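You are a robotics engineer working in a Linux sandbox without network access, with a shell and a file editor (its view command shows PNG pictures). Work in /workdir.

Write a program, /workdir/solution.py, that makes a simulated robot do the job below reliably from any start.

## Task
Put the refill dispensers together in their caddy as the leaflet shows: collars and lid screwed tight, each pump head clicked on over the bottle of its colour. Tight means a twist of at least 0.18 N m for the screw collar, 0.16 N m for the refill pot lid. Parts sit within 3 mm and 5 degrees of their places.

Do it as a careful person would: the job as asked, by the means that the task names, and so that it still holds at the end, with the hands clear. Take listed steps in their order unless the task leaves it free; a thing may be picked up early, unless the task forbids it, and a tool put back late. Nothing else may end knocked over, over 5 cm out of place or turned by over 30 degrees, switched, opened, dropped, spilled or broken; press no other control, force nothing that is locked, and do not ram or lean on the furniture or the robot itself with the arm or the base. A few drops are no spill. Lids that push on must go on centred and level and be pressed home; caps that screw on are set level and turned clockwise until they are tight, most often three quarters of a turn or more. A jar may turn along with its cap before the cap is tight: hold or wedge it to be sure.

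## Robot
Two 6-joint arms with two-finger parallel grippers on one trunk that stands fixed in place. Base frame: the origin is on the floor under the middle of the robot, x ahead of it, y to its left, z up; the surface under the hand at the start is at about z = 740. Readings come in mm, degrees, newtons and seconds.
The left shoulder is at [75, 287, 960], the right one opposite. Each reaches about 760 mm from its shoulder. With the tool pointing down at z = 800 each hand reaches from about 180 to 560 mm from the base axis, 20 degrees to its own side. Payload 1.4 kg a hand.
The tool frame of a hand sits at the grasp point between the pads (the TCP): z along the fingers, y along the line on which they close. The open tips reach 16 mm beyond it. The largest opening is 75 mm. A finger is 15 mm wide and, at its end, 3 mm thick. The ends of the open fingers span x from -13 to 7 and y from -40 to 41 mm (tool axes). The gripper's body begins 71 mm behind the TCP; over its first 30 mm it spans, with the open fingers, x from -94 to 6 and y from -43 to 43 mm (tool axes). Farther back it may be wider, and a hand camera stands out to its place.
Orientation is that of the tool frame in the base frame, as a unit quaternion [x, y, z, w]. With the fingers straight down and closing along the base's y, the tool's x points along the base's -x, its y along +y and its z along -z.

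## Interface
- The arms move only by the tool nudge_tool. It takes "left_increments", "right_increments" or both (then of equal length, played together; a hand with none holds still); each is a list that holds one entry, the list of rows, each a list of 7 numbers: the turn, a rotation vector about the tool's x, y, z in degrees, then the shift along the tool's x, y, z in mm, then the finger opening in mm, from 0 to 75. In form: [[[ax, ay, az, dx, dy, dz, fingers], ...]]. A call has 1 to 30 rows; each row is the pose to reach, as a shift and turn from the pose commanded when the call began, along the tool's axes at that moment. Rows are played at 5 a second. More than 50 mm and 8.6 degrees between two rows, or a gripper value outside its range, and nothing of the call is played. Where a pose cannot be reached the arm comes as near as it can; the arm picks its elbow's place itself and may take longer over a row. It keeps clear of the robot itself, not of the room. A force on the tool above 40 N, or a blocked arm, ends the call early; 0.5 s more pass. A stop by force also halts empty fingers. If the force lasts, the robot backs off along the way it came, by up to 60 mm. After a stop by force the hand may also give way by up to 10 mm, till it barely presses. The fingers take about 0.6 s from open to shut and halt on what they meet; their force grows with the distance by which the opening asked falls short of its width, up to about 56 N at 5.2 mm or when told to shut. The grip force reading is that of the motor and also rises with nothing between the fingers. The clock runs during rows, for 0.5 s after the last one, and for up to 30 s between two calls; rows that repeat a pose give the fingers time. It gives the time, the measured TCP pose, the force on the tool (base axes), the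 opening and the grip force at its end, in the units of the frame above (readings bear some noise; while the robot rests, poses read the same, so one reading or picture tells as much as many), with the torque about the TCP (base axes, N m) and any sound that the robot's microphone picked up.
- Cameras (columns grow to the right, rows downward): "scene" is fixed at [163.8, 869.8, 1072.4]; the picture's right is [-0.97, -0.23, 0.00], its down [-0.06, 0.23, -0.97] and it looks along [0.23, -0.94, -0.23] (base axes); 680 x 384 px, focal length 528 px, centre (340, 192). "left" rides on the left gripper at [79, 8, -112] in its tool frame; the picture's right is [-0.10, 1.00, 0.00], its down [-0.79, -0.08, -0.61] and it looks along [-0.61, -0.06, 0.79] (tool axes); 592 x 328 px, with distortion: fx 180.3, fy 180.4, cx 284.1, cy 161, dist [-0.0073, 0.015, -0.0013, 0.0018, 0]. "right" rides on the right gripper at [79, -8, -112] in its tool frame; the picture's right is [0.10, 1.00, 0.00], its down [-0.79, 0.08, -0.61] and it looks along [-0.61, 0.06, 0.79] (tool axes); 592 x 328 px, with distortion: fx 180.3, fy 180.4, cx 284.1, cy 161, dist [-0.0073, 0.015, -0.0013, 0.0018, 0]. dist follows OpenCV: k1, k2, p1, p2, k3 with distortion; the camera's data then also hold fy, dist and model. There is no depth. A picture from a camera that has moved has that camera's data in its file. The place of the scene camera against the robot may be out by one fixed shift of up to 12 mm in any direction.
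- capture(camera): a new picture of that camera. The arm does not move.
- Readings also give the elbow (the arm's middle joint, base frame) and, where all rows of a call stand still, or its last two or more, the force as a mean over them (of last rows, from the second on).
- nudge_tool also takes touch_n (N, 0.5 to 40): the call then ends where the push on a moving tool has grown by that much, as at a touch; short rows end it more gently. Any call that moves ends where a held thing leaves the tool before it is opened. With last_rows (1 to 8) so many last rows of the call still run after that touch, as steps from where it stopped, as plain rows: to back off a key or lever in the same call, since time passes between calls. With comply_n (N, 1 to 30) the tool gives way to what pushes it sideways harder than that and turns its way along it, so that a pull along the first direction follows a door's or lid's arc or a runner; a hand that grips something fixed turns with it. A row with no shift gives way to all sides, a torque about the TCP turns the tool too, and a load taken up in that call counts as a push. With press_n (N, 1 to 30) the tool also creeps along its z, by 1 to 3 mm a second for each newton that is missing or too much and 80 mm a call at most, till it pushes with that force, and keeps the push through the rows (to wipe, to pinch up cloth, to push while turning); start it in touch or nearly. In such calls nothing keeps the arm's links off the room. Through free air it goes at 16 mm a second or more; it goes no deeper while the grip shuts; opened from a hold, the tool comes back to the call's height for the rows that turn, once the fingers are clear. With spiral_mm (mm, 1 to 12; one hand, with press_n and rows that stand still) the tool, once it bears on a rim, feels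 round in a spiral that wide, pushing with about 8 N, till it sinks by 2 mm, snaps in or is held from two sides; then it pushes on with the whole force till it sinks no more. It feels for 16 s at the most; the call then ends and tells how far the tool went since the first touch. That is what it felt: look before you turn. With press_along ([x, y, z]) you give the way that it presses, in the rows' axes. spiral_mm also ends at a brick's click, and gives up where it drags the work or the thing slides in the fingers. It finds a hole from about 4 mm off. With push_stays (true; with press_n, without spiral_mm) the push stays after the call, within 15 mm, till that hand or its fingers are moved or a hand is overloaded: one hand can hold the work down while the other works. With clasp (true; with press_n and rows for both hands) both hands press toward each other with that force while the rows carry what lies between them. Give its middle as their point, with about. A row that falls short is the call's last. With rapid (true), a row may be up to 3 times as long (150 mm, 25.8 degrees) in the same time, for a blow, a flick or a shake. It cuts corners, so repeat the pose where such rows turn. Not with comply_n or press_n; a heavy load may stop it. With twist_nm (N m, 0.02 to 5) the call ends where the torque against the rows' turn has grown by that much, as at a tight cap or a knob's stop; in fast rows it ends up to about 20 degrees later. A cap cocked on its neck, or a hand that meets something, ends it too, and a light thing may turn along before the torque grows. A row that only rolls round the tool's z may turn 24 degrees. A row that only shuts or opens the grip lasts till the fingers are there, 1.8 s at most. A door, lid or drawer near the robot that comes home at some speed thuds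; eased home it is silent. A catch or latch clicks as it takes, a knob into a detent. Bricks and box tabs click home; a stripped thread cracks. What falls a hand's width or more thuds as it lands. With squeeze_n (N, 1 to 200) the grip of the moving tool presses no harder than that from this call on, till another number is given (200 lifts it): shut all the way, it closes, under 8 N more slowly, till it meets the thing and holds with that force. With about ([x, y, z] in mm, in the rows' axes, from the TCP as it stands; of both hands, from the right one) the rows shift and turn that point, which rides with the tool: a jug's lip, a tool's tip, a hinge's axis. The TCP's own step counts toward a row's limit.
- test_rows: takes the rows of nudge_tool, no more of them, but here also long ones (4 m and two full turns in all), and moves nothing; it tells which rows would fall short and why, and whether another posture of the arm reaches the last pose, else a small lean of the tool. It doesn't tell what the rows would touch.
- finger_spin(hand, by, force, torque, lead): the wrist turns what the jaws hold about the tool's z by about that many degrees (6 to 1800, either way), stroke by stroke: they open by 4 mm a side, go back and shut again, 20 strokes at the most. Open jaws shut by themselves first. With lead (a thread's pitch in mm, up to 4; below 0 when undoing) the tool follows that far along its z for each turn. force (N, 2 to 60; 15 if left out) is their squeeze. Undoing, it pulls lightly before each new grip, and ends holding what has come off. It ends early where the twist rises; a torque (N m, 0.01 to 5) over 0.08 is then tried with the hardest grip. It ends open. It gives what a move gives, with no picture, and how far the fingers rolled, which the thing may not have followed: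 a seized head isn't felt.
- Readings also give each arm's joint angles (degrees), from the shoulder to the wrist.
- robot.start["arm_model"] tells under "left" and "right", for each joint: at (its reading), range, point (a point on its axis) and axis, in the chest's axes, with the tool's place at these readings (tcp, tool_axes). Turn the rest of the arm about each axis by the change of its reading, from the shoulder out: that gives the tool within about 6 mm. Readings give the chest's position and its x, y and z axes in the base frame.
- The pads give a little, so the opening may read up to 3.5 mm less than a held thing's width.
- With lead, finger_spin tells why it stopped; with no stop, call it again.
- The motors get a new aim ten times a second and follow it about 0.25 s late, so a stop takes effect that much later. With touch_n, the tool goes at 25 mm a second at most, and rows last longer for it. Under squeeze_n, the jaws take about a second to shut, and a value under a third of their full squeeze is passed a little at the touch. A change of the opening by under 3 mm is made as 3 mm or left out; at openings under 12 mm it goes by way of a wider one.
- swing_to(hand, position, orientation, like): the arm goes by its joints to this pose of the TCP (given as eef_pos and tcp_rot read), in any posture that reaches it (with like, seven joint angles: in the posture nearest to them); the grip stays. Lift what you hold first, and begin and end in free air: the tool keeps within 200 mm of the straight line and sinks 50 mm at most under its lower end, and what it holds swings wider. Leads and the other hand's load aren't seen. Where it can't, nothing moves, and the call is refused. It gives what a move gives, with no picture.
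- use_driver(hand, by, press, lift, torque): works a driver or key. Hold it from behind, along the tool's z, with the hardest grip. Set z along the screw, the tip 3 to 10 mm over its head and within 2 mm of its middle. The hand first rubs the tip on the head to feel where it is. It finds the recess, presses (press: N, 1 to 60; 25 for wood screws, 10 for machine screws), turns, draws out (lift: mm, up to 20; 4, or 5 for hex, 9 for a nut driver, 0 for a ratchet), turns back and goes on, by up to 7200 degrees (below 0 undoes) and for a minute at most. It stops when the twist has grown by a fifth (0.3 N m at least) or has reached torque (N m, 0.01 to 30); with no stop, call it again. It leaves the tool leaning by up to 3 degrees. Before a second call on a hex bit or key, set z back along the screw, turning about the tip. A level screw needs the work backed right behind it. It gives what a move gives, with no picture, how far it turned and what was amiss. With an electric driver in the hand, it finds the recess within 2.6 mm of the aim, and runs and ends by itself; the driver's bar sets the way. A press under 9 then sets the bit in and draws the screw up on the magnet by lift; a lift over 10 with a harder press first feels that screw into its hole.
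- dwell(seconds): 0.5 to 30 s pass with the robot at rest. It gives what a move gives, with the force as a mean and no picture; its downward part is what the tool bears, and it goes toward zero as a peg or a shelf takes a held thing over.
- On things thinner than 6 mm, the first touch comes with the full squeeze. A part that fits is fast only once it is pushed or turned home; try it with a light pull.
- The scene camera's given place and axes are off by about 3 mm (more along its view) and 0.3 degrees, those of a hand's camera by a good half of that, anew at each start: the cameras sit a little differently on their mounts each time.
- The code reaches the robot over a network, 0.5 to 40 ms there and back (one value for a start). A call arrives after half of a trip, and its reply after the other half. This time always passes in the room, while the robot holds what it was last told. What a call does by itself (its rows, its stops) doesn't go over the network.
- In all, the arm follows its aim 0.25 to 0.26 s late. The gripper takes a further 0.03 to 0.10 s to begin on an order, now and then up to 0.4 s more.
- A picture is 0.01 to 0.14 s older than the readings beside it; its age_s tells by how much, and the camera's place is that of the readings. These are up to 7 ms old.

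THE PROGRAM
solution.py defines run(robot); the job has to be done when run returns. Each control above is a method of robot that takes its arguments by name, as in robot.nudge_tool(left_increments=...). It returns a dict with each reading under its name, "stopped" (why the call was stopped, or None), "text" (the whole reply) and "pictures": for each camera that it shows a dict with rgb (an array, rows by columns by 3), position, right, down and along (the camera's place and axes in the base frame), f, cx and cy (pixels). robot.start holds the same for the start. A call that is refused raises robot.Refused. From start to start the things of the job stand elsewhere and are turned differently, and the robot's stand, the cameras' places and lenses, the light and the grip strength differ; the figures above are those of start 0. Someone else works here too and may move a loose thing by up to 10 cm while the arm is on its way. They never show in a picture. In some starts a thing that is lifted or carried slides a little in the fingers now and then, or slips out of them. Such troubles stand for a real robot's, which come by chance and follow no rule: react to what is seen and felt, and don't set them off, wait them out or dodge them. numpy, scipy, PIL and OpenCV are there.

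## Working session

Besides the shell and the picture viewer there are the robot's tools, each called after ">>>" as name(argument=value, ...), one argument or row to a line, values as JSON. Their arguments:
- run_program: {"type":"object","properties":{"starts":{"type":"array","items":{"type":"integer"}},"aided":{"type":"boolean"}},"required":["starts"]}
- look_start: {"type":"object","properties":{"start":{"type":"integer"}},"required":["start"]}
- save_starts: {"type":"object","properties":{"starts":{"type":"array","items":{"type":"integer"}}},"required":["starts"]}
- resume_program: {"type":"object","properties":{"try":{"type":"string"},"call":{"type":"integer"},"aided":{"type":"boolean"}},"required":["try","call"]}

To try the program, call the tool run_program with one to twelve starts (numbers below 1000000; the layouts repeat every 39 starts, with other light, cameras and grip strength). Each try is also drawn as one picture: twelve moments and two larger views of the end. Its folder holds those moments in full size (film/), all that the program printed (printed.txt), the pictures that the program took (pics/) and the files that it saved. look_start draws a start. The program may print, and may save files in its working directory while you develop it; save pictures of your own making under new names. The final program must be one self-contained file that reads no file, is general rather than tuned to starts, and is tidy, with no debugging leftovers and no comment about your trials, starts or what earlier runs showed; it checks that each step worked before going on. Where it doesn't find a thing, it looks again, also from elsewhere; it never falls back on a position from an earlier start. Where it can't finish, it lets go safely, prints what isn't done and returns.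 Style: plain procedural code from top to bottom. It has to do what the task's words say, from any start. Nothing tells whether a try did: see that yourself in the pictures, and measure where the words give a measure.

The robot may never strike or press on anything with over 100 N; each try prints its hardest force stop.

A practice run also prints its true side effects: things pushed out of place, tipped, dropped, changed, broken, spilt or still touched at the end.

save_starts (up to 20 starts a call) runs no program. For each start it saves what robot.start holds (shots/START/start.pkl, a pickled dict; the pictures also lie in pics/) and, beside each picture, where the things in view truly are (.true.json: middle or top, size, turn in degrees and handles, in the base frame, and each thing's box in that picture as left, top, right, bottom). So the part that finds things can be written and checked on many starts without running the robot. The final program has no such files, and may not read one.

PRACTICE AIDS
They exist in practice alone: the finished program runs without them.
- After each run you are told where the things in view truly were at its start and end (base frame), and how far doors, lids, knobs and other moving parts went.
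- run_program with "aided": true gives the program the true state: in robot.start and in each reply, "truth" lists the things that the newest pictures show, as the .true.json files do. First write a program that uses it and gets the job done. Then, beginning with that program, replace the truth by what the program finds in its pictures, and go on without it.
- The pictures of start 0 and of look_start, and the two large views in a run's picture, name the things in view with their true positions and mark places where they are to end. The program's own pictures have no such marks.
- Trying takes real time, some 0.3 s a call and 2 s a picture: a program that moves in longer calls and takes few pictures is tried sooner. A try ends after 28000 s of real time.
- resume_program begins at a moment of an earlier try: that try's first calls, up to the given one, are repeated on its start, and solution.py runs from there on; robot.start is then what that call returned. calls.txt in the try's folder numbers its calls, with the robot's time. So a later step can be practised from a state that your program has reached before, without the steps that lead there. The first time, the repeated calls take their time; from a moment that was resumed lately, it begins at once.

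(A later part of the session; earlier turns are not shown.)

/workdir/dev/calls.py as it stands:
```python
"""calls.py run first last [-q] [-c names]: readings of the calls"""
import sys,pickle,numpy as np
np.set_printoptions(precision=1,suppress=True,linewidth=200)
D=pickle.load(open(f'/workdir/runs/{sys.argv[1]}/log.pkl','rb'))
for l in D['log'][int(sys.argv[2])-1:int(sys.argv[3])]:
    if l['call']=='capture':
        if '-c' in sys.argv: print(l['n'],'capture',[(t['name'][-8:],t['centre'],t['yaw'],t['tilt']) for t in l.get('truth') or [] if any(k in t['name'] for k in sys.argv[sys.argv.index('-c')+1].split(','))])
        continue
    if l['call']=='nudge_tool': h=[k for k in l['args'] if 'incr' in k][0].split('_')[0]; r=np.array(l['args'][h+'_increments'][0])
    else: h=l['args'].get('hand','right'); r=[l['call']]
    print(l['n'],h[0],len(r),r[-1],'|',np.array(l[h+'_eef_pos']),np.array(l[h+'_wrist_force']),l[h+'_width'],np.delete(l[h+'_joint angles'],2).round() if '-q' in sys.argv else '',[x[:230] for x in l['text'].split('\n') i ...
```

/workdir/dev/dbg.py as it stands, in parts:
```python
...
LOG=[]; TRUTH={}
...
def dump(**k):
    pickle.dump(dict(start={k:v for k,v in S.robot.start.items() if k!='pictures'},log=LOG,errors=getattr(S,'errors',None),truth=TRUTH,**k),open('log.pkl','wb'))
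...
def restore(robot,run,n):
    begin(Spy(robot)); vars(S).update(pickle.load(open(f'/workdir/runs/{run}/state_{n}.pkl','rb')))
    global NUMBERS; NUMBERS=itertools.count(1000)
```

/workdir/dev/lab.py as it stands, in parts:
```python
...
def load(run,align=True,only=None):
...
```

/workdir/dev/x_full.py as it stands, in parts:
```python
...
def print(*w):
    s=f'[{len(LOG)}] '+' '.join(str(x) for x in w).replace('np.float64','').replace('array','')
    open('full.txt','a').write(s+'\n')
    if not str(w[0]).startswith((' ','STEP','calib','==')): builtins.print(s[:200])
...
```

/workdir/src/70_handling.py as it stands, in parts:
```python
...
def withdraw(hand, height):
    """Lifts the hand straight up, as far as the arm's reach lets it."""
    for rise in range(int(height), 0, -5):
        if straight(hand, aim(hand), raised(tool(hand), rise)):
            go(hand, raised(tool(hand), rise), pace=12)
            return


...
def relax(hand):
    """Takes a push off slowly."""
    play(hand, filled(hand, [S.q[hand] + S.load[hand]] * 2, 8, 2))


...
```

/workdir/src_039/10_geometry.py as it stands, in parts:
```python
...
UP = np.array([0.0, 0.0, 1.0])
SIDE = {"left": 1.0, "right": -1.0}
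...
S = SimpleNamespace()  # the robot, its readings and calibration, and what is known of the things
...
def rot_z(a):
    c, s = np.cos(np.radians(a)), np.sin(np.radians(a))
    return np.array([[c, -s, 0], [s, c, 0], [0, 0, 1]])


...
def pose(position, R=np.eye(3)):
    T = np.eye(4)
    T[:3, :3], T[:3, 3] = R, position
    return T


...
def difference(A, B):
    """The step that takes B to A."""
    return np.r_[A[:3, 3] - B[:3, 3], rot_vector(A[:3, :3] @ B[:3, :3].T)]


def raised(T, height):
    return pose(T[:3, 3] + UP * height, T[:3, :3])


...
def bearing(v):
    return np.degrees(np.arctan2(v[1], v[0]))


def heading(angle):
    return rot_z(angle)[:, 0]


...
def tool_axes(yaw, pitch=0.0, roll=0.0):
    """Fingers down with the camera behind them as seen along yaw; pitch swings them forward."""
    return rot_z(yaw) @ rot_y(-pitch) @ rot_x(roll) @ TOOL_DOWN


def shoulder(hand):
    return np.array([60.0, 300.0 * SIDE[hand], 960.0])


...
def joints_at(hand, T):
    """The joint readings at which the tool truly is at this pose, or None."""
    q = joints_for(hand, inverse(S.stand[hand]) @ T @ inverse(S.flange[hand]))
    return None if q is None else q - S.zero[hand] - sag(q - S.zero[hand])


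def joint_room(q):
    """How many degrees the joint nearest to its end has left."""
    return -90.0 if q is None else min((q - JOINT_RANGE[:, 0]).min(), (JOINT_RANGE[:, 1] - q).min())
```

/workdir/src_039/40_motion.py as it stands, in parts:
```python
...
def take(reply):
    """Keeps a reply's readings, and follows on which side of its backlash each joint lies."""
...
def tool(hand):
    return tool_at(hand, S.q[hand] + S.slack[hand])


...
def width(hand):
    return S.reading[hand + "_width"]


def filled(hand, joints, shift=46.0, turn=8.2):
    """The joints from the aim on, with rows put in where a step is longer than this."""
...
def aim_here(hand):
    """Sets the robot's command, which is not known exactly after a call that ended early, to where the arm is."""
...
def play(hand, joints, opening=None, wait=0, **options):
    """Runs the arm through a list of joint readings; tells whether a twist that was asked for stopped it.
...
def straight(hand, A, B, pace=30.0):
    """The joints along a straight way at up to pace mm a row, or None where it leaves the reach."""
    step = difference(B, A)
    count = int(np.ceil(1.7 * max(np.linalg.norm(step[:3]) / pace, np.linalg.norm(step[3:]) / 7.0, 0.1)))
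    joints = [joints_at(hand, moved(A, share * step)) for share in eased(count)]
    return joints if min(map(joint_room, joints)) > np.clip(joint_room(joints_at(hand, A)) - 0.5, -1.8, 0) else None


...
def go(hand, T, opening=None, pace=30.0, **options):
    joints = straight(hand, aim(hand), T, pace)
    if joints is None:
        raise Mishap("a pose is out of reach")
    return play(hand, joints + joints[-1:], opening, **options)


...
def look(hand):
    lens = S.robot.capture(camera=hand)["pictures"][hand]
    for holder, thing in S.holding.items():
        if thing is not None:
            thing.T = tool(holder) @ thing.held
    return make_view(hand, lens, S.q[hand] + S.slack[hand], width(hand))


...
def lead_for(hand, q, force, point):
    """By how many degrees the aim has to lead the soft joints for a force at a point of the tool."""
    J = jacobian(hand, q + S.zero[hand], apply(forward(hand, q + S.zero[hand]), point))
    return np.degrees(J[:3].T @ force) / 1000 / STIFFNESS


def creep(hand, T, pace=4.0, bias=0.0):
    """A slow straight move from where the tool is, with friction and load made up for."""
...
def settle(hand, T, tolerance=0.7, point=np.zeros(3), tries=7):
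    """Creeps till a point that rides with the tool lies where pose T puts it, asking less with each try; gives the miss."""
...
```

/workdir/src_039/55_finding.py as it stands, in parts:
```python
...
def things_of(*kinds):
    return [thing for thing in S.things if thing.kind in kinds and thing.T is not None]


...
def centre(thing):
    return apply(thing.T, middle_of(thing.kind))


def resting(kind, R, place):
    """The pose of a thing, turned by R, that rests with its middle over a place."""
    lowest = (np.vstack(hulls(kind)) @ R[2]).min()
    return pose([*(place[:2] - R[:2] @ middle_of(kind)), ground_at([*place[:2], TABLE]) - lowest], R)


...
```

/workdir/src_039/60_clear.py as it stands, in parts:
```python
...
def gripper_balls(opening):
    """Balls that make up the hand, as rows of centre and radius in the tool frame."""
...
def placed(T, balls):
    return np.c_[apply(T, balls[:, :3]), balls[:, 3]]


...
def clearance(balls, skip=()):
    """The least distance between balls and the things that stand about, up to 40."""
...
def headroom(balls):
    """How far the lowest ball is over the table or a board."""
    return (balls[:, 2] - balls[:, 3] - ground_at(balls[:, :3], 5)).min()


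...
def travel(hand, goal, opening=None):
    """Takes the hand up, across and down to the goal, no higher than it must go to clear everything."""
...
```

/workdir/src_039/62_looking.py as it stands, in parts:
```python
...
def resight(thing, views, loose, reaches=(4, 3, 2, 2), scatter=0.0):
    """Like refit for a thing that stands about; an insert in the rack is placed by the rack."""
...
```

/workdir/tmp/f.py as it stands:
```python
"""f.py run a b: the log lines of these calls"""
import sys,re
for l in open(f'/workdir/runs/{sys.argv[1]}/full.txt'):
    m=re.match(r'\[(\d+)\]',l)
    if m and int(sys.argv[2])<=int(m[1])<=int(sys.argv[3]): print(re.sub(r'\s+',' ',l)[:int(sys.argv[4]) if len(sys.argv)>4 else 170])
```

```bash
cd /workdir && for f in $(grep -l " drag " runs/*/full.txt); do echo $f; grep -E " drag | plan " $f | grep -B1 -A1 " drag " | cut -c1-75 | grep -v "^--" | head -12; done 2>/dev/null | head -70; python3 tmp/f.py 041_start34 390 789 150 | grep -E "plan|find|collar on|drag|shut" | cut -c1-190 | head -60
```

```text
runs/034_start42/full.txt
[14]  plan collar gold [ 479.68 -250.46  756.5 ] 0 -4 0 30 []
[14]  drag 3.5193338186086223 right [[  -0.14   -0.61    0.78  470.92]
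[28]  plan collar gold [ 457.6  -247.96  763.  ] 90 81 0 30 []
[28]  drag 2.4214167138641622 right [[  -0.13   -0.81    0.57  452.22]
[41]  plan collar gold [ 432.37 -244.29  756.5 ] 180 -4 0 30 []
[41]  drag 2.0336663450699155 right [[  -0.4     0.75    0.53  427.4 ]
[54]  plan collar gold [ 405.57 -248.37  763.  ] 90 132 4 30 [((15.1), 'rig
runs/037_start18/full.txt
[85]  plan pot gold [591.55 158.52 768.  ] 0 62 0 6 []
[85]  drag 3.9511047964455903 left [[ -0.5    0.61   0.61 609.9 ]
[101]  plan pot gold [581.12 137.38 760.  ] 90 -18 0 6 []
[101]  drag 3.1698454975361354 left [[ -0.22   0.69   0.69 605.63]
[115]  plan pot gold [522.81 119.31 760.  ] 90 -12 10 6 [((15.8), 'right', 
runs/038_start147/full.txt
[664]  plan head pink [ 336.5  -302.25  749.  ] 0 168 0 66 []
[664]  drag 3.2449277332022715 right [[  -0.49    0.62    0.62  347.88]
[673]  plan head pink [ 323.18 -309.27  749.  ] 0 174 18 66 [((7.1), 'right
runs/038_start29/full.txt
[662]  plan head pink [ 263.64 -355.07  749.  ] 0 -71 0 61 []
[662]  drag 38.611397225696905 left [[   0.98   -0.12   -0.19  261.96]
[675]  plan head pink [ 264.31 -355.68  749.  ] 0 -71 0 61 []
[675]  drag 38.456771544813265 left [[   0.98   -0.12   -0.19  262.62]
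[688]  plan head pink [ 264.35 -355.23  749.  ] 0 -71 0 61 []
[688]  drag 38.452706231269296 left [[   0.98   -0.12   -0.19  262.68]
[701]  plan head pink [ 264.41 -355.65  749.  ] 0 -71 0 61 []
[701]  drag 38.44290283939598 left [[   0.98   -0.12   -0.19  262.75]
[714]  plan head pink [ 264.2  -355.68  749.  ] 0 -71 0 61 []
[714]  drag 38.472820698086565 left [[   0.98   -0.12   -0.19  262.53]
[727]  plan head pink [ 264.51 -355.72  749.  ] 0 -71 0 61 []
[727]  drag 38.43242279486554 left [[   0.98   -0.12   -0.19  262.86]
runs/039_start37/full.txt
[392]  plan collar gold [ 403.91 -336.5   756.5 ] 0 14 0 29 []
[392]  drag 3.6354718303014124 right [[  -0.16    0.61    0.78  411.17]
[404]  plan collar gold [ 384.44 -341.49  756.5 ] 0 46 7 29 [((6.8), 'right
runs/041_start16/full.txt
[328]  plan collar gold [ 503.57 -142.14  756.5 ] 0 45 0 30 []
[328]  drag 8.235489868182722 left [[   0.26    0.51    0.82  502.54]
[344]  plan collar gold [ 501.14 -141.07  756.5 ] 0 29 0 30 []
[344]  drag 7.751822361968323 left [[   0.26    0.51    0.82  500.59]
[361]  plan collar gold [ 497.25 -139.4   756.5 ] 0 21 1 30 [((18.0), 'left
runs/041_start26/full.txt
[823]  plan head pink [ 391.83 -346.72  748.99] 90 -121 0 61 []
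[823]  drag 3.071791424311405 right [[  -0.12    0.7     0.7   399.64]
[838]  plan head pink [ 377.03 -342.47  748.99] 90 -137 0 61 []
[838]  drag 3.071720310548334 right [[  -0.38    0.65    0.65  392.84]
[851]  plan head pink [ 373.   -344.39  748.99] 90 -142 0 61 []
[851]  drag 2.8077187985227114 right [[  -0.62   -0.56    0.56  376.53]
[865]  plan head pink [ 355.75 -322.81  748.99] 90 -176 0 61 []
[865]  drag 2.8089024643604885 right [[  -0.57   -0.58    0.58  366.1 ]
[878]  plan head pink [ 349.92 -314.95  748.99] 90 168 0 61 []
[878]  drag 2.838120180460026 right [[  -0.54   -0.59    0.59  364.22]
[891]  plan head pink [ 344.37 -312.05  748.99] 90 163 0 61 []
[891]  drag 2.883455654189934 right [[  -0.54   -0.6     0.6   359.56]
runs/041_start34/full.txt
[407]  plan collar gold [ 539.67 -279.11  756.5 ] 0 24 0 29 []
[407]  drag 7.27811425529849 right [[   0.04   -0.53    0.85  538.04]
[422]  plan collar gold [ 515.37 -281.31  763.  ] 90 92 0 29 []
[422]  drag 4.528467442150361 right [[  -0.22   -0.52    0.83  518.82]
[436]  plan collar gold [ 488.64 -283.18  756.5 ] 0 22 0 29 [((16.8), 'righ
[392] find collar gold [(0.91, 0.83, [458.0, -233.0], 0), (0.48, 0.83, [458.0, -233.0], 180), (0.44, 0.83, [449.0, -239.0], 90)] 
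[392] plan collar gold [ 457.77 -232.61 756.5 ] 0 28 82 29 [((1.8), 'right', (90, (-7.5), 0), (270, (-7.5), 0), ([314.72, -49.37, 836.84]), 0)] 
[397] a collar on the blue bottle: it is not where it was 
[403] find collar gold [] 
[403] find collar gold [(0.85, 0.86, [538.0, -278.0], 0), (0.47, 0.86, [540.0, -278.0], 180), (0.39, 0.8, [532.0, -278.0], 90)] 
[407] find collar gold [(0.91, 0.88, [540.0, -279.0], 0), (0.42, 0.85, [532.0, -275.0], 90), (0.35, 0.88, [546.0, -279.0], 180)] 
[407] plan collar gold [ 539.67 -279.11 756.5 ] 0 24 0 29 [] 
[407] drag 7.27811425529849 right [[ 0.04 -0.53 0.85 538.04] 
[418] find collar gold [] 
[418] find collar gold [(0.56, 0.86, [522.0, -281.0], 0), (0.51, 0.86, [522.0, -281.0], 180), (0.48, 0.8, [509.0, -281.0], 90)] 
[422] find collar gold [(0.55, 0.82, [507.0, -282.0], 90), (0.43, 0.74, [519.0, -282.0], 0), (0.46, 0.74, [520.0, -282.0], 180)] 
[422] plan collar gold [ 515.37 -281.31 763. ] 90 92 0 29 [] 
[422] drag 4.528467442150361 right [[ -0.22 -0.52 0.83 518.82] 
[432] find collar gold [(0.82, 0.84, [489.0, -282.0], 180), (0.55, 0.84, [489.0, -283.0], 0), (0.51, 0.85, [475.0, -286.0], 90)] 
[432] find collar gold [(0.82, 0.84, [489.0, -282.0], 180), (0.55, 0.84, [489.0, -283.0], 0), (0.51, 0.85, [475.0, -286.0], 90)] 
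[436] find collar gold [(0.5, 0.82, [489.0, -283.0], 0), (0.5, 0.82, [488.0, -284.0], 180), (0.43, 0.84, [477.0, -283.0], 90)] 
[436] plan collar gold [ 488.64 -283.18 756.5 ] 0 22 0 29 [((16.8), 'right', (15, (45.0), -8), (15, (45.0), -8), ([ 420., -255., 748.]), 0)] 
[440] a collar on the blue bottle: it is not where it was 
[446] find collar gold [(0.85, 0.74, [490.0, -282.0], 180), (0.58, 0.74, [492.0, -284.0], 0), (0.55, 0.78, [483.0, -278.0], 90)] 
[446] find collar gold [(0.85, 0.74, [490.0, -282.0], 180), (0.58, 0.74, [492.0, -284.0], 0), (0.55, 0.78, [483.0, -278.0], 90)] 
[450] find collar gold [(0.52, 0.74, [491.0, -284.0], 0), (0.53, 0.74, [491.0, -284.0], 180), (0.5, 0.71, [481.0, -282.0], 90)] 
[450] plan collar gold [ 490.91 -284.16 756.5 ] 0 55 0 29 [((26.3), 'right', (330, (45.0), -16), (15, (45.0), -16), ([ 420., -255., 748.]), 0)] 
[454] a collar on the blue bottle: it is not where it was 
[460] find collar gold [(0.82, 0.8, [489.0, -282.0], 180), (0.54, 0.8, [489.0, -284.0], 0), (0.44, 0.81, [477.0, -288.0], 90)] 
[460] find collar gold [(0.82, 0.8, [489.0, -282.0], 180), (0.54, 0.8, [489.0, -284.0], 0), (0.44, 0.81, [477.0, -288.0], 90)] 
[464] find collar gold [(0.55, 0.82, [486.0, -286.0], 0), (0.55, 0.82, [487.0, -284.0], 180), (0.41, 0.84, [476.0, -283.0], 90)] 
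[464] plan collar gold [ 485.69 -286.01 756.5 ] 0 8 0 29 [((16.6), 'right', (240, (-37.5), 8), (225, (-37.5), 8), ([ 375., -480., 740.]), 0)] 
[473] shut 30.1 [-2.29 -0.66 1.99 -0.13 0.02 0.04] 
[483] find collar gold [(0.76, 0.93, [380.0, -477.0], 180), (0.55, 0.93, [379.0, -478.0], 0), (0.42, 0.89, [366.0, -471.0], 90)] 
[483] find collar gold [(0.76, 0.93, [380.0, -477.0], 180), (0.55, 0.93, [379.0, -478.0], 0), (0.42, 0.89, [366.0, -471.0], 90)] 
[487] find collar gold [(0.86, 0.86, [381.0, -477.0], 180), (0.51, 0.86, [379.0, -478.0], 0), (0.52, 0.76, [371.0, -474.0], 90)] 
[487] plan collar gold [ 380.57 -477.16 748.5 ] 180 15 154 29 [((25.9), 'right', (345, (142.5), 0), (270, (135.0), 0), ([ 420. , -263.5, 763. ]), 90)]
[495] shut 29.1 [-4. -0.08 5.11 0.15 -0.04 -0.28] 
[506] find collar gold [(0.71, 0.81, [417.0, -249.0], 90), (0.45, 0.58, [424.0, -252.0], 0), (0.44, 0.58, [421.0, -256.0], 180)] 
[506] find collar gold [(0.71, 0.81, [417.0, -249.0], 90), (0.45, 0.58, [424.0, -252.0], 0), (0.44, 0.58, [421.0, -256.0], 180)] 
[510] find collar gold [(0.59, 0.79, [416.0, -251.0], 90), (0.5, 0.68, [418.0, -257.0], 0), (0.52, 0.68, [418.0, -259.0], 180)] 
[510] plan collar gold [ 417.25 -259.09 763. ] 90 8 22 29 [((10.1), 'right', (270, (90.0), 0), (270, (90.0), 0), ([ 420. , -263.5, 763. ]), 90)] 
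[514] a collar on the blue bottle: it is not where it was 
[521] find collar gold [(0.82, 0.84, [415.0, -249.0], 90), (0.39, 0.59, [423.0, -253.0], 0), (0.29, 0.59, [419.0, -254.0], 180)] 
[521] find collar gold [(0.82, 0.84, [415.0, -249.0], 90), (0.39, 0.59, [423.0, -253.0], 0), (0.29, 0.59, [419.0, -254.0], 180)] 
[525] find collar gold [(0.59, 0.82, [416.0, -249.0], 90), (0.49, 0.68, [419.0, -257.0], 0), (0.5, 0.68, [417.0, -258.0], 180)] 
[525] plan collar gold [ 416.36 -257.59 763. ] 90 0 23 29 [((14.6), 'right', (90, (-45.0), 0), (45, (-45.0), 0), ([313.97, -48.77, 836.55]), 0), ((10.
[529] a collar on the blue bottle: it is not where it was 
[535] find collar gold [(0.69, 0.87, [417.0, -249.0], 90), (0.52, 0.63, [421.0, -254.0], 0), (0.36, 0.63, [419.0, -255.0], 180)] 
[535] find collar gold [(0.69, 0.87, [417.0, -249.0], 90), (0.52, 0.63, [421.0, -254.0], 0), (0.36, 0.63, [419.0, -255.0], 180)] 
[539] find collar gold [(0.6, 0.83, [417.0, -250.0], 90), (0.47, 0.68, [418.0, -257.0], 0), (0.48, 0.68, [418.0, -258.0], 180)] 
[539] plan collar gold [ 416.98 -258.29 763. ] 90 -2 23 29 [((17.4), 'right', (90, (-45.0), 0), (45, (-45.0), 0), ([313.23, -48.86, 836.69]), 0), ((10
[546] shut 30.4 [ 0.65 -1.21 1.14 0.21 0.2 0.09] 
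[557] find collar gold [(0.73, 0.88, [422.0, -248.0], 90), (0.45, 0.64, [425.0, -256.0], 0), (0.36, 0.64, [422.0, -255.0], 180)] 
[557] find collar gold [(0.73, 0.88, [422.0, -248.0], 90), (0.45, 0.64, [425.0, -256.0], 0), (0.36, 0.64, [422.0, -255.0], 180)] 
[561] find collar gold [(0.7, 0.83, [422.0, -248.0], 90), (0.44, 0.69, [422.0, -256.0], 0), (0.52, 0.69, [422.0, -256.0], 180)] 
[561] plan collar gold [ 421.62 -256.88 763. ] 90 -1 23 29 [((17.5), 'right', (90, (-45.0), 0), (45, (-45.0), 0), ([313.23, -48.86, 836.69]), 0), ((10
[571] shut 30.4 [-0.1 0.29 0.3 -0.3 -0.06 0.36] 
[582] find collar gold [(0.81, 0.85, [420.0, -247.0], 90), (0.35, 0.63, [423.0, -254.0], 0), (0.37, 0.63, [422.0, -254.0], 180)] 
[582] find collar gold [(0.81, 0.85, [420.0, -247.0], 90), (0.35, 0.63, [423.0, -254.0], 0), (0.37, 0.63, [422.0, -254.0], 180)] 
[586] find collar gold [(0.64, 0.82, [420.0, -247.0], 90), (0.47, 0.67, [421.0, -254.0], 0), (0.47, 0.67, [421.0, -256.0], 180)] 
[586] plan collar gold [ 420.26 -255.35 763. ] 90 0 23 29 [((17.7), 'right', (90, (-45.0), 0), (45, (-45.0), 0), ([313.23, -48.86, 836.69]), 0), ((10.
[594] shut 30.2 [ 0.15 -0.99 0.83 0.17 -0.03 -1.12] 
[605] find collar gold [(0.77, 0.89, [420.0, -245.0], 90), (0.55, 0.66, [422.0, -249.0], 0), (0.43, 0.66, [420.0, -252.0], 180)] 
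[605] find collar gold [(0.77, 0.89, [420.0, -245.0], 90), (0.55, 0.66, [422.0, -249.0], 0), (0.43, 0.66, [420.0, -252.0], 180)] 
```

```bash
cd /workdir && python3 dev/calls.py 041_start34 390 789 -c "collar" | grep capture | python3 -c "
import sys,re
last=None
for l in sys.stdin:
    n=l.split()[0]; items=eval(l[l.index('['):])
    it=[(i[1],i[2],i[3]) for i in items if i[1][2]<800 and not(abs(i[1][0]-477)<3 and abs(i[1][1]+316)<3) and not (abs(i[1][0]-425)<3 and abs(i[1][1]+396)<3)]
    if it and it!=last: print(n,it); last=it
"; cat tmp/o.py; sed -n 1,60p src/55_finding.py; sed -n 135,237p src/55_finding.py
```

```text
392 [([460.0, -235.0, 756.0], -90.0, 0)]
397 [([542.0, -281.0, 756.0], -85.0, 0)]
418 [([517.0, -283.0, 763.0], -85.0, 90)]
432 [([493.0, -284.0, 756.0], -90.0, 180)]
467 [([494.0, -284.0, 756.0], -90.0, 180)]
473 [([494.0, -283.0, 757.0], -90.0, 180)]
475 [([492.0, -283.0, 779.0], -90.0, 179)]
477 [([384.0, -480.0, 772.0], -112.0, 180)]
495 [([384.0, -479.0, 749.0], -113.0, 180)]
497 [([383.0, -478.0, 771.0], -113.0, 180)]
500 [([423.0, -260.0, 788.0], 170.0, 98)]
506 [([419.0, -260.0, 763.0], -180.0, 90)]
546 [([421.0, -259.0, 763.0], -179.0, 90)]
548 [([419.0, -260.0, 784.0], -180.0, 90)]
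551 [([426.0, -258.0, 787.0], 1.0, 89)]
557 [([423.0, -259.0, 763.0], 0.0, 90)]
571 [([424.0, -259.0, 763.0], 0.0, 90)]
573 [([423.0, -258.0, 783.0], 0.0, 90)]
576 [([422.0, -258.0, 787.0], -180.0, 90)]
582 [([421.0, -258.0, 763.0], -180.0, 90)]
594 [([422.0, -258.0, 763.0], -180.0, 90)]
596 [([421.0, -258.0, 784.0], -180.0, 90)]
599 [([422.0, -257.0, 788.0], -3.0, 90)]
605 [([421.0, -256.0, 763.0], -2.0, 90)]
630 [([421.0, -256.0, 764.0], -1.0, 89)]
632 [([419.0, -256.0, 783.0], 0.0, 89)]
634 [([363.0, -480.0, 780.0], -59.0, 90)]
640 [([363.0, -480.0, 755.0], -60.0, 90)]
651 [([362.0, -481.0, 755.0], -58.0, 90)]
653 [([361.0, -480.0, 775.0], -58.0, 90)]
655 [([423.0, -262.0, 787.0], -5.0, 90)]
661 [([422.0, -259.0, 763.0], -4.0, 90)]
672 [([423.0, -259.0, 763.0], -2.0, 89)]
674 [([421.0, -259.0, 783.0], -2.0, 89)]
676 [([365.0, -481.0, 780.0], -59.0, 89)]
682 [([363.0, -482.0, 755.0], -60.0, 90)]
693 [([362.0, -482.0, 755.0], -55.0, 90)]
695 [([361.0, -482.0, 776.0], -54.0, 89)]
697 [([424.0, -261.0, 788.0], 1.0, 90)]
703 [([422.0, -260.0, 763.0], 1.0, 90)]
715 [([423.0, -260.0, 763.0], 3.0, 90)]
717 [([423.0, -260.0, 783.0], 3.0, 90)]
720 [([422.0, -261.0, 784.0], 179.0, 90)]
726 [([423.0, -261.0, 763.0], 180.0, 90)]
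739 [([422.0, -261.0, 784.0], 180.0, 90)]
741 [([364.0, -480.0, 780.0], 119.0, 90)]
750 [([362.0, -482.0, 755.0], 118.0, 90)]
764 [([362.0, -481.0, 755.0], 118.0, 90)]
766 [([361.0, -481.0, 775.0], 118.0, 90)]
769 [([364.0, -481.0, 780.0], -59.0, 90)]
775 [([363.0, -480.0, 755.0], -59.0, 90)]
"""o.py run n,n,.. [kind]: whole pictures with the known things' edges"""
exec(open('/workdir/dev/lab.py').read())
it=[]
for a in sys.argv[1:]:
    run,ns=a.split(':'); D=pickle.load(open(f'/workdir/runs/{run}/log.pkl','rb')); caps=[l['n'] for l in D['log'] if l['call']=='capture']
    ns=[min(caps,key=lambda c:abs(c-int(n))) for n in ns.split(',')]; D,V=load(run,False,ns)
    for v in V:
        S.things=[SimpleNamespace(number=t[0],kind=t[1],colour=t[2],T=t[3] if t[4] is None else tool_at(v.hand,v.q)@t[4],held=t[4],seat=t[5]) for t in v.things if t[3] is not None]
        it.append((overlay(v,[(t,t.T) for t in S.things],2,None,S.things)[:,130:-200],None,False,f'{run[-2:]} {v.n}'))
sheet(it,'/workdir/tmp/a.png',2 if len(it)<5 else 3,(854,656) if len(it)<5 else (640,492),.8)
# ---------------------------------------------------------------- finding things

CELL = 3.0
XS, YS = np.arange(130, 740, CELL), np.arange(-690, 690, CELL)
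NUMBERS = itertools.count()
LYING = rot_x(90)
# The ways in which a kind of thing can rest, as turns from upright.
RESTS = {"bottle": [np.eye(3), LYING], "pot": [np.eye(3), LYING, rot_x(180)],
         "lid": [np.eye(3), rot_x(180)], "collar": [np.eye(3), LYING, rot_x(180)],
         "head": [np.eye(3), rot_x(180), LYING @ rot_z(76.5), LYING @ rot_z(-76.5)], "insert": [rot_x(83.5)],
         "caddy": [np.eye(3)]}
UPRIGHT = {"bottle": 0.15, "pot": 0.2, "lid": 0.08, "collar": 0.08, "head": 0.04, "insert": 0.0}  # how much likelier that is


def new_thing(kind, T=None, colour=None):
    thing = SimpleNamespace(number=next(NUMBERS), kind=kind, T=T, colour=colour, held=None, match=1.0, seat=None)
    S.things.append(thing)
    return thing


def things_of(*kinds):
    return [thing for thing in S.things if thing.kind in kinds and thing.T is not None]


@functools.lru_cache(None)
def hulls(kind):
    """The corners of each convex piece of a thing."""
    return [np.array([high[0] * heading(a) + z * UP for a in range(0, 360, 30) for z in (low[2], high[2])] if is_round
                     else list(itertools.product(*zip(low, high)))) for is_round, low, high in SOLIDS[kind]]


def silhouette(view, kind, T, corner=(0, 0), size=None):
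    """The pixels that a thing at pose T covers, in the whole picture or in a window of it."""
    mask = np.zeros(size or view.free.shape, np.uint8)
    for points in hulls(kind):
        points = apply(T, points)
        if ((points - view.camera[:3, 3]) @ view.camera[:3, 2]).min() > 5:
            pixels = np.clip(project(view.lens, view.camera, points) - corner, -2000, 2000)
            cv2.fillConvexPoly(mask, cv2.convexHull(np.round(8 * pixels).astype(np.int32)), 1, shift=3)
    return mask


def unexplained(view, thing):
    """The part of a picture in which neither the gripper nor another known thing shows."""
    covered = sum(silhouette(view, other.kind, other.T) for other in things_of("rack", *RESTS) if other is not thing)
    return (view.free > 0) & (cv2.dilate(covered, np.ones((3, 3), np.uint8)) == 0)


def share_maps(views, names, z, masks=None):
    """For each colour and each cell of a level plane, the share of the views that show the colour there."""
    grid = np.stack(np.broadcast_arrays(XS[:, None], YS[None, :], float(z)), -1)
    total = np.zeros(grid.shape[:2] + (len(names) + 1,))
    for view, mask in zip(views, masks or [view.free > 0 for view in views]):
        layers = np.dstack([mask & colours(view)[name] for name in names] + [mask]).astype(np.float32)
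        ray = view.camera[:3, 3] - grid
        steepness = np.maximum(ray[..., 2], 0) / np.linalg.norm(ray, axis=2)
        total += sample(layers, project(view.lens, view.camera, grid)) * (steepness ** 3 * (steepness > 0.25))[..., None]
    return np.moveaxis(total[..., :-1] / (total[..., -1:] + 0.01), -1, 0).astype(np.float32)


        shown = np.count_nonzero(shape & w.open)
        best = (w.discount * inside / (shown + around + 1)).argmax()
        both += w.weight * min(inside.flat[best], shown) * w.discount.flat[best]
        either += w.weight * (shown + around.flat[best])
    return both / max(either, 1e-9)


def windows_round(thing, point, views, masks):
    """The best few views of a point, each cut down to what lies near it."""
    windows, radius = [], np.linalg.norm(np.vstack(hulls(thing.kind)) - middle_of(thing.kind), axis=1).max() + 7
    cross = np.vstack([np.eye(3), -np.eye(3)])
    for view, mask in zip(views, masks):
        ray = point - view.camera[:3, 3]
        distance, squareness = np.linalg.norm(ray), unit(ray) @ view.camera[:3, 2] * -unit(ray)[2]
        around = project(view.lens, view.camera, point + radius * cross @ view.camera[:3, :3].T)
        low, high = np.clip([around.min(0), around.max(0) + 1], 0, mask.shape[::-1]).astype(int)
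        core = sample(mask.astype(np.float32), project(view.lens, view.camera, point + 0.35 * radius * cross)).mean()
        if core > 0.6 and squareness > 0.25 and (high - low).min() > 4:
            cut = np.s_[low[1]:high[1], low[0]:high[0]]
            colour = (colours(view)[thing.colour] & mask)[cut].astype(np.uint8)
            gap = int((3600 if thing.kind in JARS else 400) / distance) // 2 * 2 + 1
            colour = cv2.morphologyEx(np.pad(colour, gap), cv2.MORPH_CLOSE, np.ones((gap, gap), np.uint8))[gap:-gap, gap:-gap] & mask[cut]
            shifts = np.arange(-3, 4) * distance / view.lens["f"]
            windows.append(SimpleNamespace(view=view, corner=low, open=mask[cut], padded=np.pad(colour, 3).astype(np.float32),
                                           margin=np.ones((int(1000 / distance) * 2 + 3,) * 2, np.uint8), rank=distance / (core ** 2 * squareness),
                                           discount=1 - 0.004 * np.add.outer(shifts ** 2, shifts ** 2),
                                           weight=(core * squareness) ** 2 / np.prod(np.ptp(around, axis=0)) / distance))
    return sorted(windows, key=lambda w: w.rank)[:4]


def climb(thing, R, place, windows):
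    """Shifts and turns a resting thing for as long as it covers its colour better."""
    x = np.array([place[0], place[1], 0.0])
    best = likeness(thing, resting(thing.kind, R, x), windows)
    for size in (5, 2.5, 1.2):
        for step in size * np.vstack([np.diag([1, 1, 3]), np.diag([-1, -1, -3])]):
            for _ in range(4):
                score = likeness(thing, resting(thing.kind, rot_z((x + step)[2]) @ R, x + step), windows)
                if score <= best:
                    break
                x, best = x + step, score
    return best, resting(thing.kind, rot_z(x[2]) @ R, x)


def spots_for(thing, views, masks):
    """The places where the views show a patch of the thing's colour and about its size."""
    size, points = min(extent(thing.kind)[1][0], 16) / CELL, []
    taken = [other for other in things_of("leaflet", "wall", "cloth", *RESTS) if other is not thing]
    for z in TABLE + np.array({"bottle": (70, 25), "pot": (50, 25)}.get(thing.kind, (13,))):
        share = share_maps(views, (thing.colour,), z, masks)[0]
        score = cv2.GaussianBlur(share, (0, 0), 0.6 * size) - cv2.GaussianBlur(share, (0, 0), 2.5 * size)
        peaks = np.argwhere(S.table & (score > 0.08) & (score == cv2.dilate(score, np.ones((11, 11), np.uint8))))
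        spots = [np.array([XS[i], YS[j], TABLE + 4 + middle_of(thing.kind)[2]]) for i, j in sorted(peaks, key=lambda p: -score[tuple(p)])]
        points += [spot for spot in spots if all(gap_to(other, np.r_[spot, 0][None]) > 3 for other in taken)
                   and all(np.linalg.norm(spot - point) > 8 for point in points)][:5]
    return points


def edge_match(thing, T, views):
    """The pose near T that the views bear out by their edges, each on its own, and how well they do."""
    others = [other for other in things_of("rack", *RESTS) if other is not thing]
    fits = [fit_edges(thing, T, [view], [3, 3, 0.3, 0.1, 0.1, 8], (4, 3, 2, 2), others, SWELL[thing.kind]) for view in views]
    step = np.median([difference(fit.T, T) for fit in fits], 0) * [1, 1, 0, 0, 0, 1]
    return sum(fit.match * fit.count for fit in fits) / (sum(fit.count for fit in fits) + 5), moved(T, step)


def shows_socket(T, views):
    """Whether the upper end of a head that stands at pose T has the dark hole in it."""
    top, circle = apply(T, middle_of("head")) + 9 * UP, np.array([heading(angle) for angle in range(0, 360, 30)])
    lights = [[sample(view.image, project(view.lens, view.camera, top + radius * circle)).sum(1) for radius in (1.5, 6)] for view in views]
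    return np.median([np.percentile(inner, 25) / (np.median(outer) + 1) for inner, outer in lights]) < 0.55


def find_all(things, views):
    """Finds things afresh, each in what those before it leave unexplained."""
    for thing in things:
        thing.T = None
    for thing in things:
        find(thing, views)


def find(thing, views, near=None):
    """Looks for a thing that rests on the table or a board, and notes its pose; tells whether it is there."""
    masks, found, checked = [unexplained(view, thing) for view in views], [], []
    for point in spots_for(thing, views, masks):
        windows = windows_round(thing, point, views, masks)
        for rest in RESTS[thing.kind] if windows and (near is None or np.linalg.norm((point - near)[:2]) < 25) else ():
            turns = sorted((rot_z(yaw) @ rest for yaw in range(0, 360, 20)),
                           key=lambda R: -likeness(thing, resting(thing.kind, R, point), windows))
            found.append((*climb(thing, turns[0], point, windows), windows))
    for score, T, windows in sorted(found, key=lambda item: -item[0])[:5]:
        for yaw in range(-45, 45, 15) if thing.kind in JARS else (0,):
            best_views = [w.view for w in windows[:3]]
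            match, fitted = edge_match(thing, turned(T, apply(T, middle_of(thing.kind)), yaw * UP), best_views)
            if thing.kind != "head" or abs(T[2, 2]) < 0.9 or shows_socket(fitted, best_views) == (T[2, 2] < 0):
                checked.append((score + match + UPRIGHT[thing.kind] * (T[2, 2] > 0.9), score, match, fitted))
    checked.sort(key=lambda item: -item[0])
    note("  find", thing.kind, thing.colour, [(round(float(m), 2), round(float(s), 2), T[:2, 3].round().tolist(), round(tilt_of(T))) for t, s, m, T in checked[:5]])
    if not checked or checked[0][0] < 1.1 or checked[0][2] < 0.42:
        return False
    thing.score, _, _, thing.T = checked[0]
    thing.seat = None
    return True
```

```bash
cd /workdir && cat > tmp/ev.py <<'E'
"""moves by the other person: things whose true place jumps between two pictures without having been held"""
import sys,pickle,glob,re,numpy as np
for d in sorted(sum([glob.glob(f'/workdir/runs/{r}_*/log.pkl') for r in sys.argv[1:]],[])):
    D=pickle.load(open(d,'rb')); txt=open(d.replace('log.pkl','full.txt')).read()
    caps=[l for l in D['log'] if l['call']=='capture' and l.get('truth')]
    board=[t for l in caps for t in l['truth'] if t['name']=='pump board'][0]
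    def loc(p):
        a=np.radians(board['yaw']); v=np.subtract(p[:2],board['centre'][:2]); return np.round([v[0]*np.cos(a)+v[1]*np.sin(a),-v[0]*np.sin(a)+v[1]*np.cos(a)]).astype(int).tolist()
    seen=[]; out=[]; lastshut=0
    shuts=[l['n'] for l in D['log'] if l['call']=='nudge_tool' and min(l['opening'].values())==0]
    for l in caps:
        for t in l['truth']:
            if t['name'] in('pump board','bottle board','refill set leaflet') or t['centre'][2]>815: continue
            key=(t['name'],np.array(t['centre']))
            if not any(k[0]==key[0] and np.linalg.norm(k[1]-key[1])<20 for k in seen):
                if l['n']>60 and not any(l['n']-8<=s<=l['n'] for s in shuts): out.append(f"[{l['n']}] {t['name']} {t['centre'][:2]} z{t['centre'][2]:.0f} loc{loc(t['centre'])} tilt{t['tilt']}")
                seen.append(key)
    print(d.split('/')[-2],'; '.join(out)[:330])
E
python3 tmp/ev.py 037 038 039 041
```

```text
037_start104 
037_start108 [746] pump head [289.0, -246.0] z749 loc[-59, -176] tilt0
037_start11 
037_start12 
037_start13 
037_start18 
037_start45 
037_start62 Traceback (most recent call last):
  File "/workdir/tmp/ev.py", line 16, in <module>
    if l['n']>60 and not any(l['n']-8<=s<=l['n'] for s in shuts): out.append(f"[{l['n']}] {t['name']} {t['centre'][:2]} z{t['centre'][2]:.0f} loc{loc(t['centre'])} tilt{t['tilt']}")
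                                                                                                                                                                         ~^^^^^^^^
KeyError: 'tilt'
```

```bash
cd /workdir && sed -i "s/if t\['name'\] in('pump board','bottle board','refill set leaflet') or/if not any(k in t['name'] for k in('collar','head','lid','pot','dispenser','caddy')) or/" tmp/ev.py && python3 tmp/ev.py 037 038 039 041 | awk 'NF>1'
```

```text
037_start108 [746] pump head [289.0, -246.0] z749 loc[-59, -176] tilt0
037_start94 [68] bottle caddy [445.0, 104.0] z755 loc[-309, 30] tilt0
038_start19 [62] bottle caddy [489.0, 23.0] z755 loc[-233, 43] tilt0
038_start57 [499] screw collar [641.0, -390.0] z748 loc[108, 176] tilt0
039_start35 [63] bottle caddy [382.0, 132.0] z755 loc[-337, -83] tilt0
039_start68 [89] refill pot [313.0, 261.0] z776 loc[-566, -52] tilt0
041_start34 [397] screw collar [542.0, -281.0] z756 loc[-24, 77] tilt0
```

```bash
cd /workdir && cat > tmp/ev.py <<'E'
"""what truly happened round each 'not where it was'"""
import sys,pickle,glob,re,numpy as np
for d in sorted(sum([glob.glob(f'/workdir/runs/{r}_*/log.pkl') for r in sys.argv[1:]],[])):
    txt=open(d.replace('log.pkl','full.txt')).read(); ev=re.findall(r'\[(\d+)\] (.*): (?:it is not where|the fingers shut|something is in)',txt)
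    if not ev: continue
    D=pickle.load(open(d,'rb'))
    caps=[l for l in D['log'] if l['call']=='capture' and l.get('truth')]
    board=[t for l in caps for t in l['truth'] if t['name']=='pump board'][0]
    def loc(p):
        a=np.radians(board['yaw']); v=np.subtract(p[:2],board['centre'][:2]); return np.round([v[0]*np.cos(a)+v[1]*np.sin(a),-v[0]*np.sin(a)+v[1]*np.cos(a)-15]).astype(int).tolist()
    done=set()
    for n,what in ev:
        n=int(n)
        if what in done: continue
        done.add(what); k=[w for w in('collar','head','lid','insert','pot','caddy','bottle') if w in what]; k=k[0] if k else 'x'; k={'bottle':'dispenser'}.get(k,k)
        old=[t for l in caps if l['n']<n-4 for t in l['truth'] if k in t['name']]
        new=[(l['n'],t) for l in caps if n-4<=l['n']<n+12 for t in l['truth'] if k in t['name'] and t['centre'][2]<815 and all(np.linalg.norm(np.subtract(t['centre'],u['centre']))>6 for u in old)]
        print(d.split('/')[-2],n,what[:28],[(m,t['centre'],loc(t['centre']),t['tilt']) for m,t in new[:1]])
E
python3 tmp/ev.py 034 035 036 037 038 039 041; ls runs | cut -c1-3 | uniq -c | tail -12 | tr '\n' ' '
```

```text
034_start42 4 a collar on the green bottle [(2, [410.0, -135.0, 756.0], [-70, -20], 0)]
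035_start55 37 the pink head on its bottle [(41, [392.0, -139.0, 757.0], [-65, -38], 0)]
037_start108 736 the pink head on its bottle [(740, [352.0, -282.0, 749.0], [-23, -128], 0)]
037_start11 605 the pink head on its bottle [(609, [291.0, -204.0, 749.0], [-1, -139], 0)]
037_start62 602 the blue head on its bottle [(607, [640.0, -295.0, 749.0], [90, 160], 0)]
037_start93 610 the blue head on its bottle [(615, [402.0, -425.0, 749.0], [170, -28], 180)]
037_start94 68 the caddy to a handy place [(68, [445.0, 104.0, 755.0], [-309, 15], 0)]
038_start106 177 the pink bottle into its poc []
038_start106 336 a collar on the green bottle [(336, [444.0, -294.0, 757.0], [39, -36], 0)]
038_start19 62 the caddy to a handy place [(62, [489.0, 23.0, 755.0], [-233, 28], 0)]
038_start22 471 a collar on the pink bottle [(471, [593.0, -217.0, 748.0], [-88, 163], 0)]
038_start50 74 the caddy to a handy place []
038_start50 389 a collar on the blue bottle [(389, [344.0, -122.0, 756.0], [-83, -86], 0)]
038_start57 495 a collar on the pink bottle [(495, [634.0, -362.0, 749.0], [80, 154], 0)]
039_start28 405 a collar on the blue bottle [(405, [413.0, -200.0, 756.0], [-55, -67], 0)]
039_start35 63 the caddy to a handy place [(63, [382.0, 132.0, 755.0], [-337, -98], 0)]
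039_start37 381 a collar on the blue bottle [(381, [410.0, -336.0, 756.0], [31, 30], 0)]
039_start68 89 the gold pot into its pocket [(89, [313.0, 261.0, 776.0], [-566, -67], 0)]
041_start15 667 the blue head on its bottle []
041_start16 318 a collar on the green bottle [(318, [491.0, -139.0, 756.0], [-66, 61], 0)]
041_start16 404 getting clear []
041_start16 417 the hands clear []
041_start26 812 the pink head on its bottle [(817, [374.0, -345.0, 747.0], [140, -106], 90)]
041_start34 397 a collar on the blue bottle [(397, [542.0, -281.0, 756.0], [-24, 62], 0)]
041_start43 705 the pink head on its bottle []
041_start48 596 the blue head on its bottle [(596, [310.0, -302.0, 757.0], [52, -63], 0)]
      1 030       1 031       1 032       1 033       1 034       1 035       1 036      12 037      12 038      12 039       1 040      12 041 
```

```bash
cd /workdir && cat dev/x_res.py; cat dev/build.py; sed -n 1,191p src/10_geometry.py | grep -n "^def \|^[A-Z_]* =" | cut -c1-170; sed -n 60,134p src/55_finding.py
```

```text
# resume at a STEP: dev/resume.txt lines "run n nsteps"
_achieve,_next_of=achieve,next_of
def run(robot):
    import re
    global achieve,next_of,begin
    opts=[]
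    for line in open('/workdir/dev/resume.txt'):
        r,n,k=line.split(); n=int(n); st=pickle.load(open(f'/workdir/runs/{r}/state_{n}.pkl','rb'))
        d=sum(np.abs(np.delete(robot.start[h+'_joint angles'],2)-st['q'][h]).sum() for h in SIDE); opts.append((d,r,n,int(k)))
    d,r,n,k=min(opts)
    txt=open(f'/workdir/runs/{r}/full.txt').read(); name=re.findall(rf'checkpoint {n} (.*) \d+',txt)[-1]
    builtins.print('resume',r,n,name,round(d,1))
    restore(robot,r,n); st=dict(on=False,k=k)
    begin=lambda robot:None
    def achieve(what,*a):
        st['on']|=what==name
        if not st['on'] or st['k']<=0: return True
        st['k']-=1; return _achieve(what,*a)
    def next_of(*a):
        try: return _next_of(*a)
        except ValueError: return None
    try: _run(None)
    except Exception: print('CRASH',traceback.format_exc()[-900:]); builtins.print(traceback.format_exc()[-700:])
    finally: dump(things=S.things)
"""build.py [extra files...] : solution.py = src/*.py + extras"""
import glob,sys
out=''.join(open(f).read().rstrip('\n')+'\n\n\n' for f in sorted(glob.glob('/workdir/src/*.py'))+sys.argv[1:]).rstrip('\n')+'\n'
compile(out,'solution.py','exec'); open('/workdir/solution.py','w').write(out); print(len(out.split('\n')),'lines')
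14:TABLE = 740.0
15:UP = np.array([0.0, 0.0, 1.0])
16:SIDE = {"left": 1.0, "right": -1.0}
17:JOINT_RANGE = np.array([[-148, 173], [-88, 118], [29, 175], [-88, 88], [2, 178], [-118, 118]], float)
18:TOOL_DOWN = np.diag([-1.0, 1.0, -1.0])
19:BACKLASH = np.array([0.12, 0.0, 0.0, 0.0, 0.05, 0.0])
20:FRICTION = np.array([0.14, 0.35, 0.17, 0.22, 0.22, 0.18])  # degrees by which a moving joint trails
21:STIFFNESS = np.array([1.35, 1.35, 1.35, 0.175, 0.175, 0.175])  # N m a degree
22:WRIST_TO_TCP = np.array([-44.0, 0.0, -166.3])
24:S = SimpleNamespace()  # the robot, its readings and calibration, and what is known of the things
31:def note(*words):
37:def rot_x(a):
42:def rot_y(a):
47:def rot_z(a):
52:def rot(vector):
56:def rot_vector(R):
60:def pose(position, R=np.eye(3)):
66:def inverse(T):
70:def apply(T, points):
74:def moved(T, step):
79:def difference(A, B):
84:def raised(T, height):
88:def turned(T, centre, vector):
93:def unit(v):
97:def wrap(angle, period=360.0):
101:def bearing(v):
105:def heading(angle):
109:def tilt_of(T):
113:def tool_axes(yaw, pitch=0.0, roll=0.0):
118:def shoulder(hand):
122:def arm_chain(hand, q):
137:def forward(hand, q):
141:def jacobian(hand, q, point=None):
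148:def joints_for(hand, T):
171:def sag(q):
176:def tool_at(hand, q):
181:def joints_at(hand, T):
187:def joint_room(q):

def best_patch(layers, yaws, allowed):
    """The level pose at which rectangles, each (map, x from, x to, y from, y to, weight), hold the most."""
    best, reach = (-np.inf, None), 80
    offsets = np.stack(np.meshgrid(*[CELL * np.arange(-reach, reach + 1)] * 2, indexing="ij"), -1)
    for yaw in yaws:
        x, y = np.moveaxis(offsets @ rot_z(yaw)[:2, :2], -1, 0)
        score = 0
        for image, x0, x1, y0, y1, weight in layers:
            inside = np.clip(np.minimum.reduce([x - x0, x1 - x, y - y0, y1 - y]) / CELL + 0.5, 0, 1)
            score = score + cv2.filter2D(image, -1, (weight * inside).astype(np.float32), borderType=cv2.BORDER_CONSTANT)
        i, j = np.unravel_index(np.where(allowed, score, -np.inf).argmax(), score.shape)
        if score[i, j] > best[0]:
            best = score[i, j], pose([XS[i], YS[j], TABLE], rot_z(yaw))
    return best[1]


def find_furniture(views):
    """Finds the boards, the rack, the leaflet, the walls, the cloth and the table's front edge."""
    wood, grey, pale = share_maps(views, ("wood", "grey", "pale"), TABLE + 4)
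    x, y = np.meshgrid(XS, YS, indexing="ij")
    new_thing("shelf", np.eye(4))
    for kind, side in (("tray", y > 0), ("board", y < 0)):
        a, b = extent(kind)[1][:2]
        layers = [(grey - wood, -a, a, -b, b, 1), (wood, -a - 20, a + 20, -b - 20, b + 20, 1), (wood, -a, a, -b, b, -1)]
        board = new_thing(kind, best_patch(layers, range(-120, -59, 2), side))
        board.T = fit_edges(board, board.T, views, [4, 4, 0.1, 0.01, 0.01, 2], (4, 3, 2, 2)).T
    new_thing("rack", board.T @ pose([0, RACK_Y, BOARD_TOP]))
    layers = [(pale - wood, -210, 210, 0, 25, 1), (wood - pale, -235, 235, -25, 0, 1),
              (wood - pale, -250, -215, 0, 25, 1), (wood - pale, 215, 250, 0, 25, 1)]
    new_thing("leaflet", best_patch(layers, range(-110, -69, 2), x > board.T[0, 3] + 120))
    pink = share_maps(views, ("pink",), TABLE + 25)[0]
    cloth = cv2.erode((pink > 0.7).astype(np.uint8), cv2.getStructuringElement(cv2.MORPH_ELLIPSE, (21, 21)))
    rim = cloth > cv2.erode(cloth, np.ones((3, 3), np.uint8))
    for place in np.c_[x[rim], y[rim]]:
        if all(np.linalg.norm(place - other.T[:2, 3]) > 35 for other in things_of("cloth")):
            new_thing("cloth", pose([*place, TABLE]))
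    middle = (XS > board.T[0, 3] - 150) & (XS < board.T[0, 3] + 100)
    walled = (pale[middle] > 0.5).mean(0) > 0.5
    for turn, side, near in ((0, 1, things_of("tray")[0]), (180, -1, board)):
        beyond = side * YS[walled & (side * (YS - near.T[1, 3]) > 150)]
        new_thing("wall", pose([400, side * (beyond.min(initial=700) - 15), TABLE], rot_z(turn)))
    front = XS[(wood[:, np.abs(YS) < 300] > 0.7).mean(1) > 0.6].min()
    patches = cv2.connectedComponents((pink > 0.5).astype(np.uint8))[1]
    S.table = (x > front) & ~np.isin(patches, patches[cloth > 0])


def ground_at(points, margin=0.0):
    """The height of the table or a board under points, or that of a board's rim where it is within the margin."""
    inside = np.max([(extent(board.kind)[1][:2] - np.abs(apply(inverse(board.T), points)[..., :2])).min(-1)
                     for board in things_of("tray", "board")], 0)
    return TABLE + np.where(np.abs(inside - 2) < margin, BOARD_RIM, BOARD_TOP * (inside > 0))


def middle_of(kind):
    return UP * extent(kind)[0][2]


def centre(thing):
    return apply(thing.T, middle_of(thing.kind))


def resting(kind, R, place):
    """The pose of a thing, turned by R, that rests with its middle over a place."""
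    lowest = (np.vstack(hulls(kind)) @ R[2]).min()
    return pose([*(place[:2] - R[:2] @ middle_of(kind)), ground_at([*place[:2], TABLE]) - lowest], R)


def likeness(thing, T, windows):
    """How well a thing at pose T matches a patch of its colour in the windows, from 0 to 1; each may be a little off."""
    both = either = 0.0
    for w in windows:
        shape = silhouette(w.view, thing.kind, T, w.corner, w.open.shape)
        inside, around = (cv2.matchTemplate(w.padded, mask.astype(np.float32), cv2.TM_CCORR)
                          for mask in (shape, cv2.dilate(shape, w.margin) - shape))
```

```bash
cd /workdir && cat >> dev/dbg.py <<'E'
def resync(robot):
    S.slack={h:np.zeros(6) for h in SIDE}; S.q={}; take(robot.start)
    for h in SIDE:
        S.opening[h]=75.0 if width(h)>70 else float(width(h)); aim_here(h)
def true_of(key,near):
    ts=[t for t in LOG[-1].get('truth') or [] if key in t['name']]
    t=min(ts,key=lambda t:np.linalg.norm(np.subtract(t['centre'][:2],near[:2])),default=None)
    return None if t is None else (t['centre'],t['yaw'],t['tilt'])
E
cat > dev/x_hook.py <<'E'
def best_way(thing,lean,beyond,length,height):
    best=(np.inf,)
    for hand,aside,spin in itertools.product(SIDE,range(-45,46,15),(-90,90)):
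        course=bearing((centre(thing)-shoulder(hand))[:2])+aside
        R=tool_axes(course,lean)@rot_z(spin); pull=-length*heading(course)
        T=pose(np.r_[centre(thing)[:2],thing.T[2,3]+height]+beyond*heading(course)-16*R[:,2],R)
        if joint_room(joints_at(hand,T))<4 or joint_room(joints_at(hand,raised(pose(pull)@T,30)))<4: continue
        balls=np.vstack([placed(raised(pose(s*pull)@T,z),gripper_balls(0)) for s in(0,.25,.5,.75,1) for z in(0,4)])
        gap=min(clearance(balls,[thing]),headroom(balls[balls[:,3]>0]))
        if -gap<best[0]: best=(-gap,hand,course,T,pull)
    return best
def run(robot):
    exec(open('/workdir/dev/hook.txt').read(),globals())
    try:
        restore(robot,RUN,STATE); resync(robot); S.working=WORKING
        thing=min(things_of(KIND),key=lambda t:np.linalg.norm(t.T[:2,3]-OLD)); thing.T=resting(KIND,np.eye(3),np.array(NEW))
        for lean,over,force,length in TRIALS_:
            gap,hand,course,T,pull=best_way(thing,lean,15+over,length,17+3)
            print('trial',lean,over,force,hand,round(course),'gap',round(-gap,1))
            end=pose(pull)@T
            travel(hand,raised(end,30),0); creep(hand,raised(end,3),12)
            c0=centre(thing); v=look(hand); resight(thing,[v],4); print('seen',centre(thing)-c0,true_of(KIND,c0))
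            T=pose(centre(thing)-c0)@T; end=pose(pull)@T
            m=settle(hand,raised(T,1),0.8,tries=4); look(hand); print('in',round(m,1),difference(tool(hand),T),true_of(KIND,c0))
            for a,b in((0,0),(0,.25),(.25,.5),(.5,1)):
                way=straight(hand,raised(pose(a*pull)@T,-3.5),raised(pose(b*pull)@T,-3.5),5)
                play(hand,filled(hand,[q+lead_for(hand,q,-force*UP,16*UP) for q in way[:1]*2+way+way[-1:]],8,2))
                look(hand); print('pull',b,difference(tool(hand),T)[:3],S.reading[hand+'_wrist_force'],true_of(KIND,c0))
            relax(hand); go(hand,raised(end,8),pace=12); withdraw(hand,30)
    except Exception: builtins.print(traceback.format_exc()[-700:])
    finally: dump(things=S.things)
E
cat > dev/hook.txt <<'E'
RUN,STATE,WORKING,KIND,OLD,NEW='041_start16',313,'right','collar',(423,-136),(503.6,-142.1)
TRIALS_=[(64,6,1.0,40)]
E
python3 dev/build.py dev/dbg.py dev/x_hook.py
```

```text
2317 lines
```

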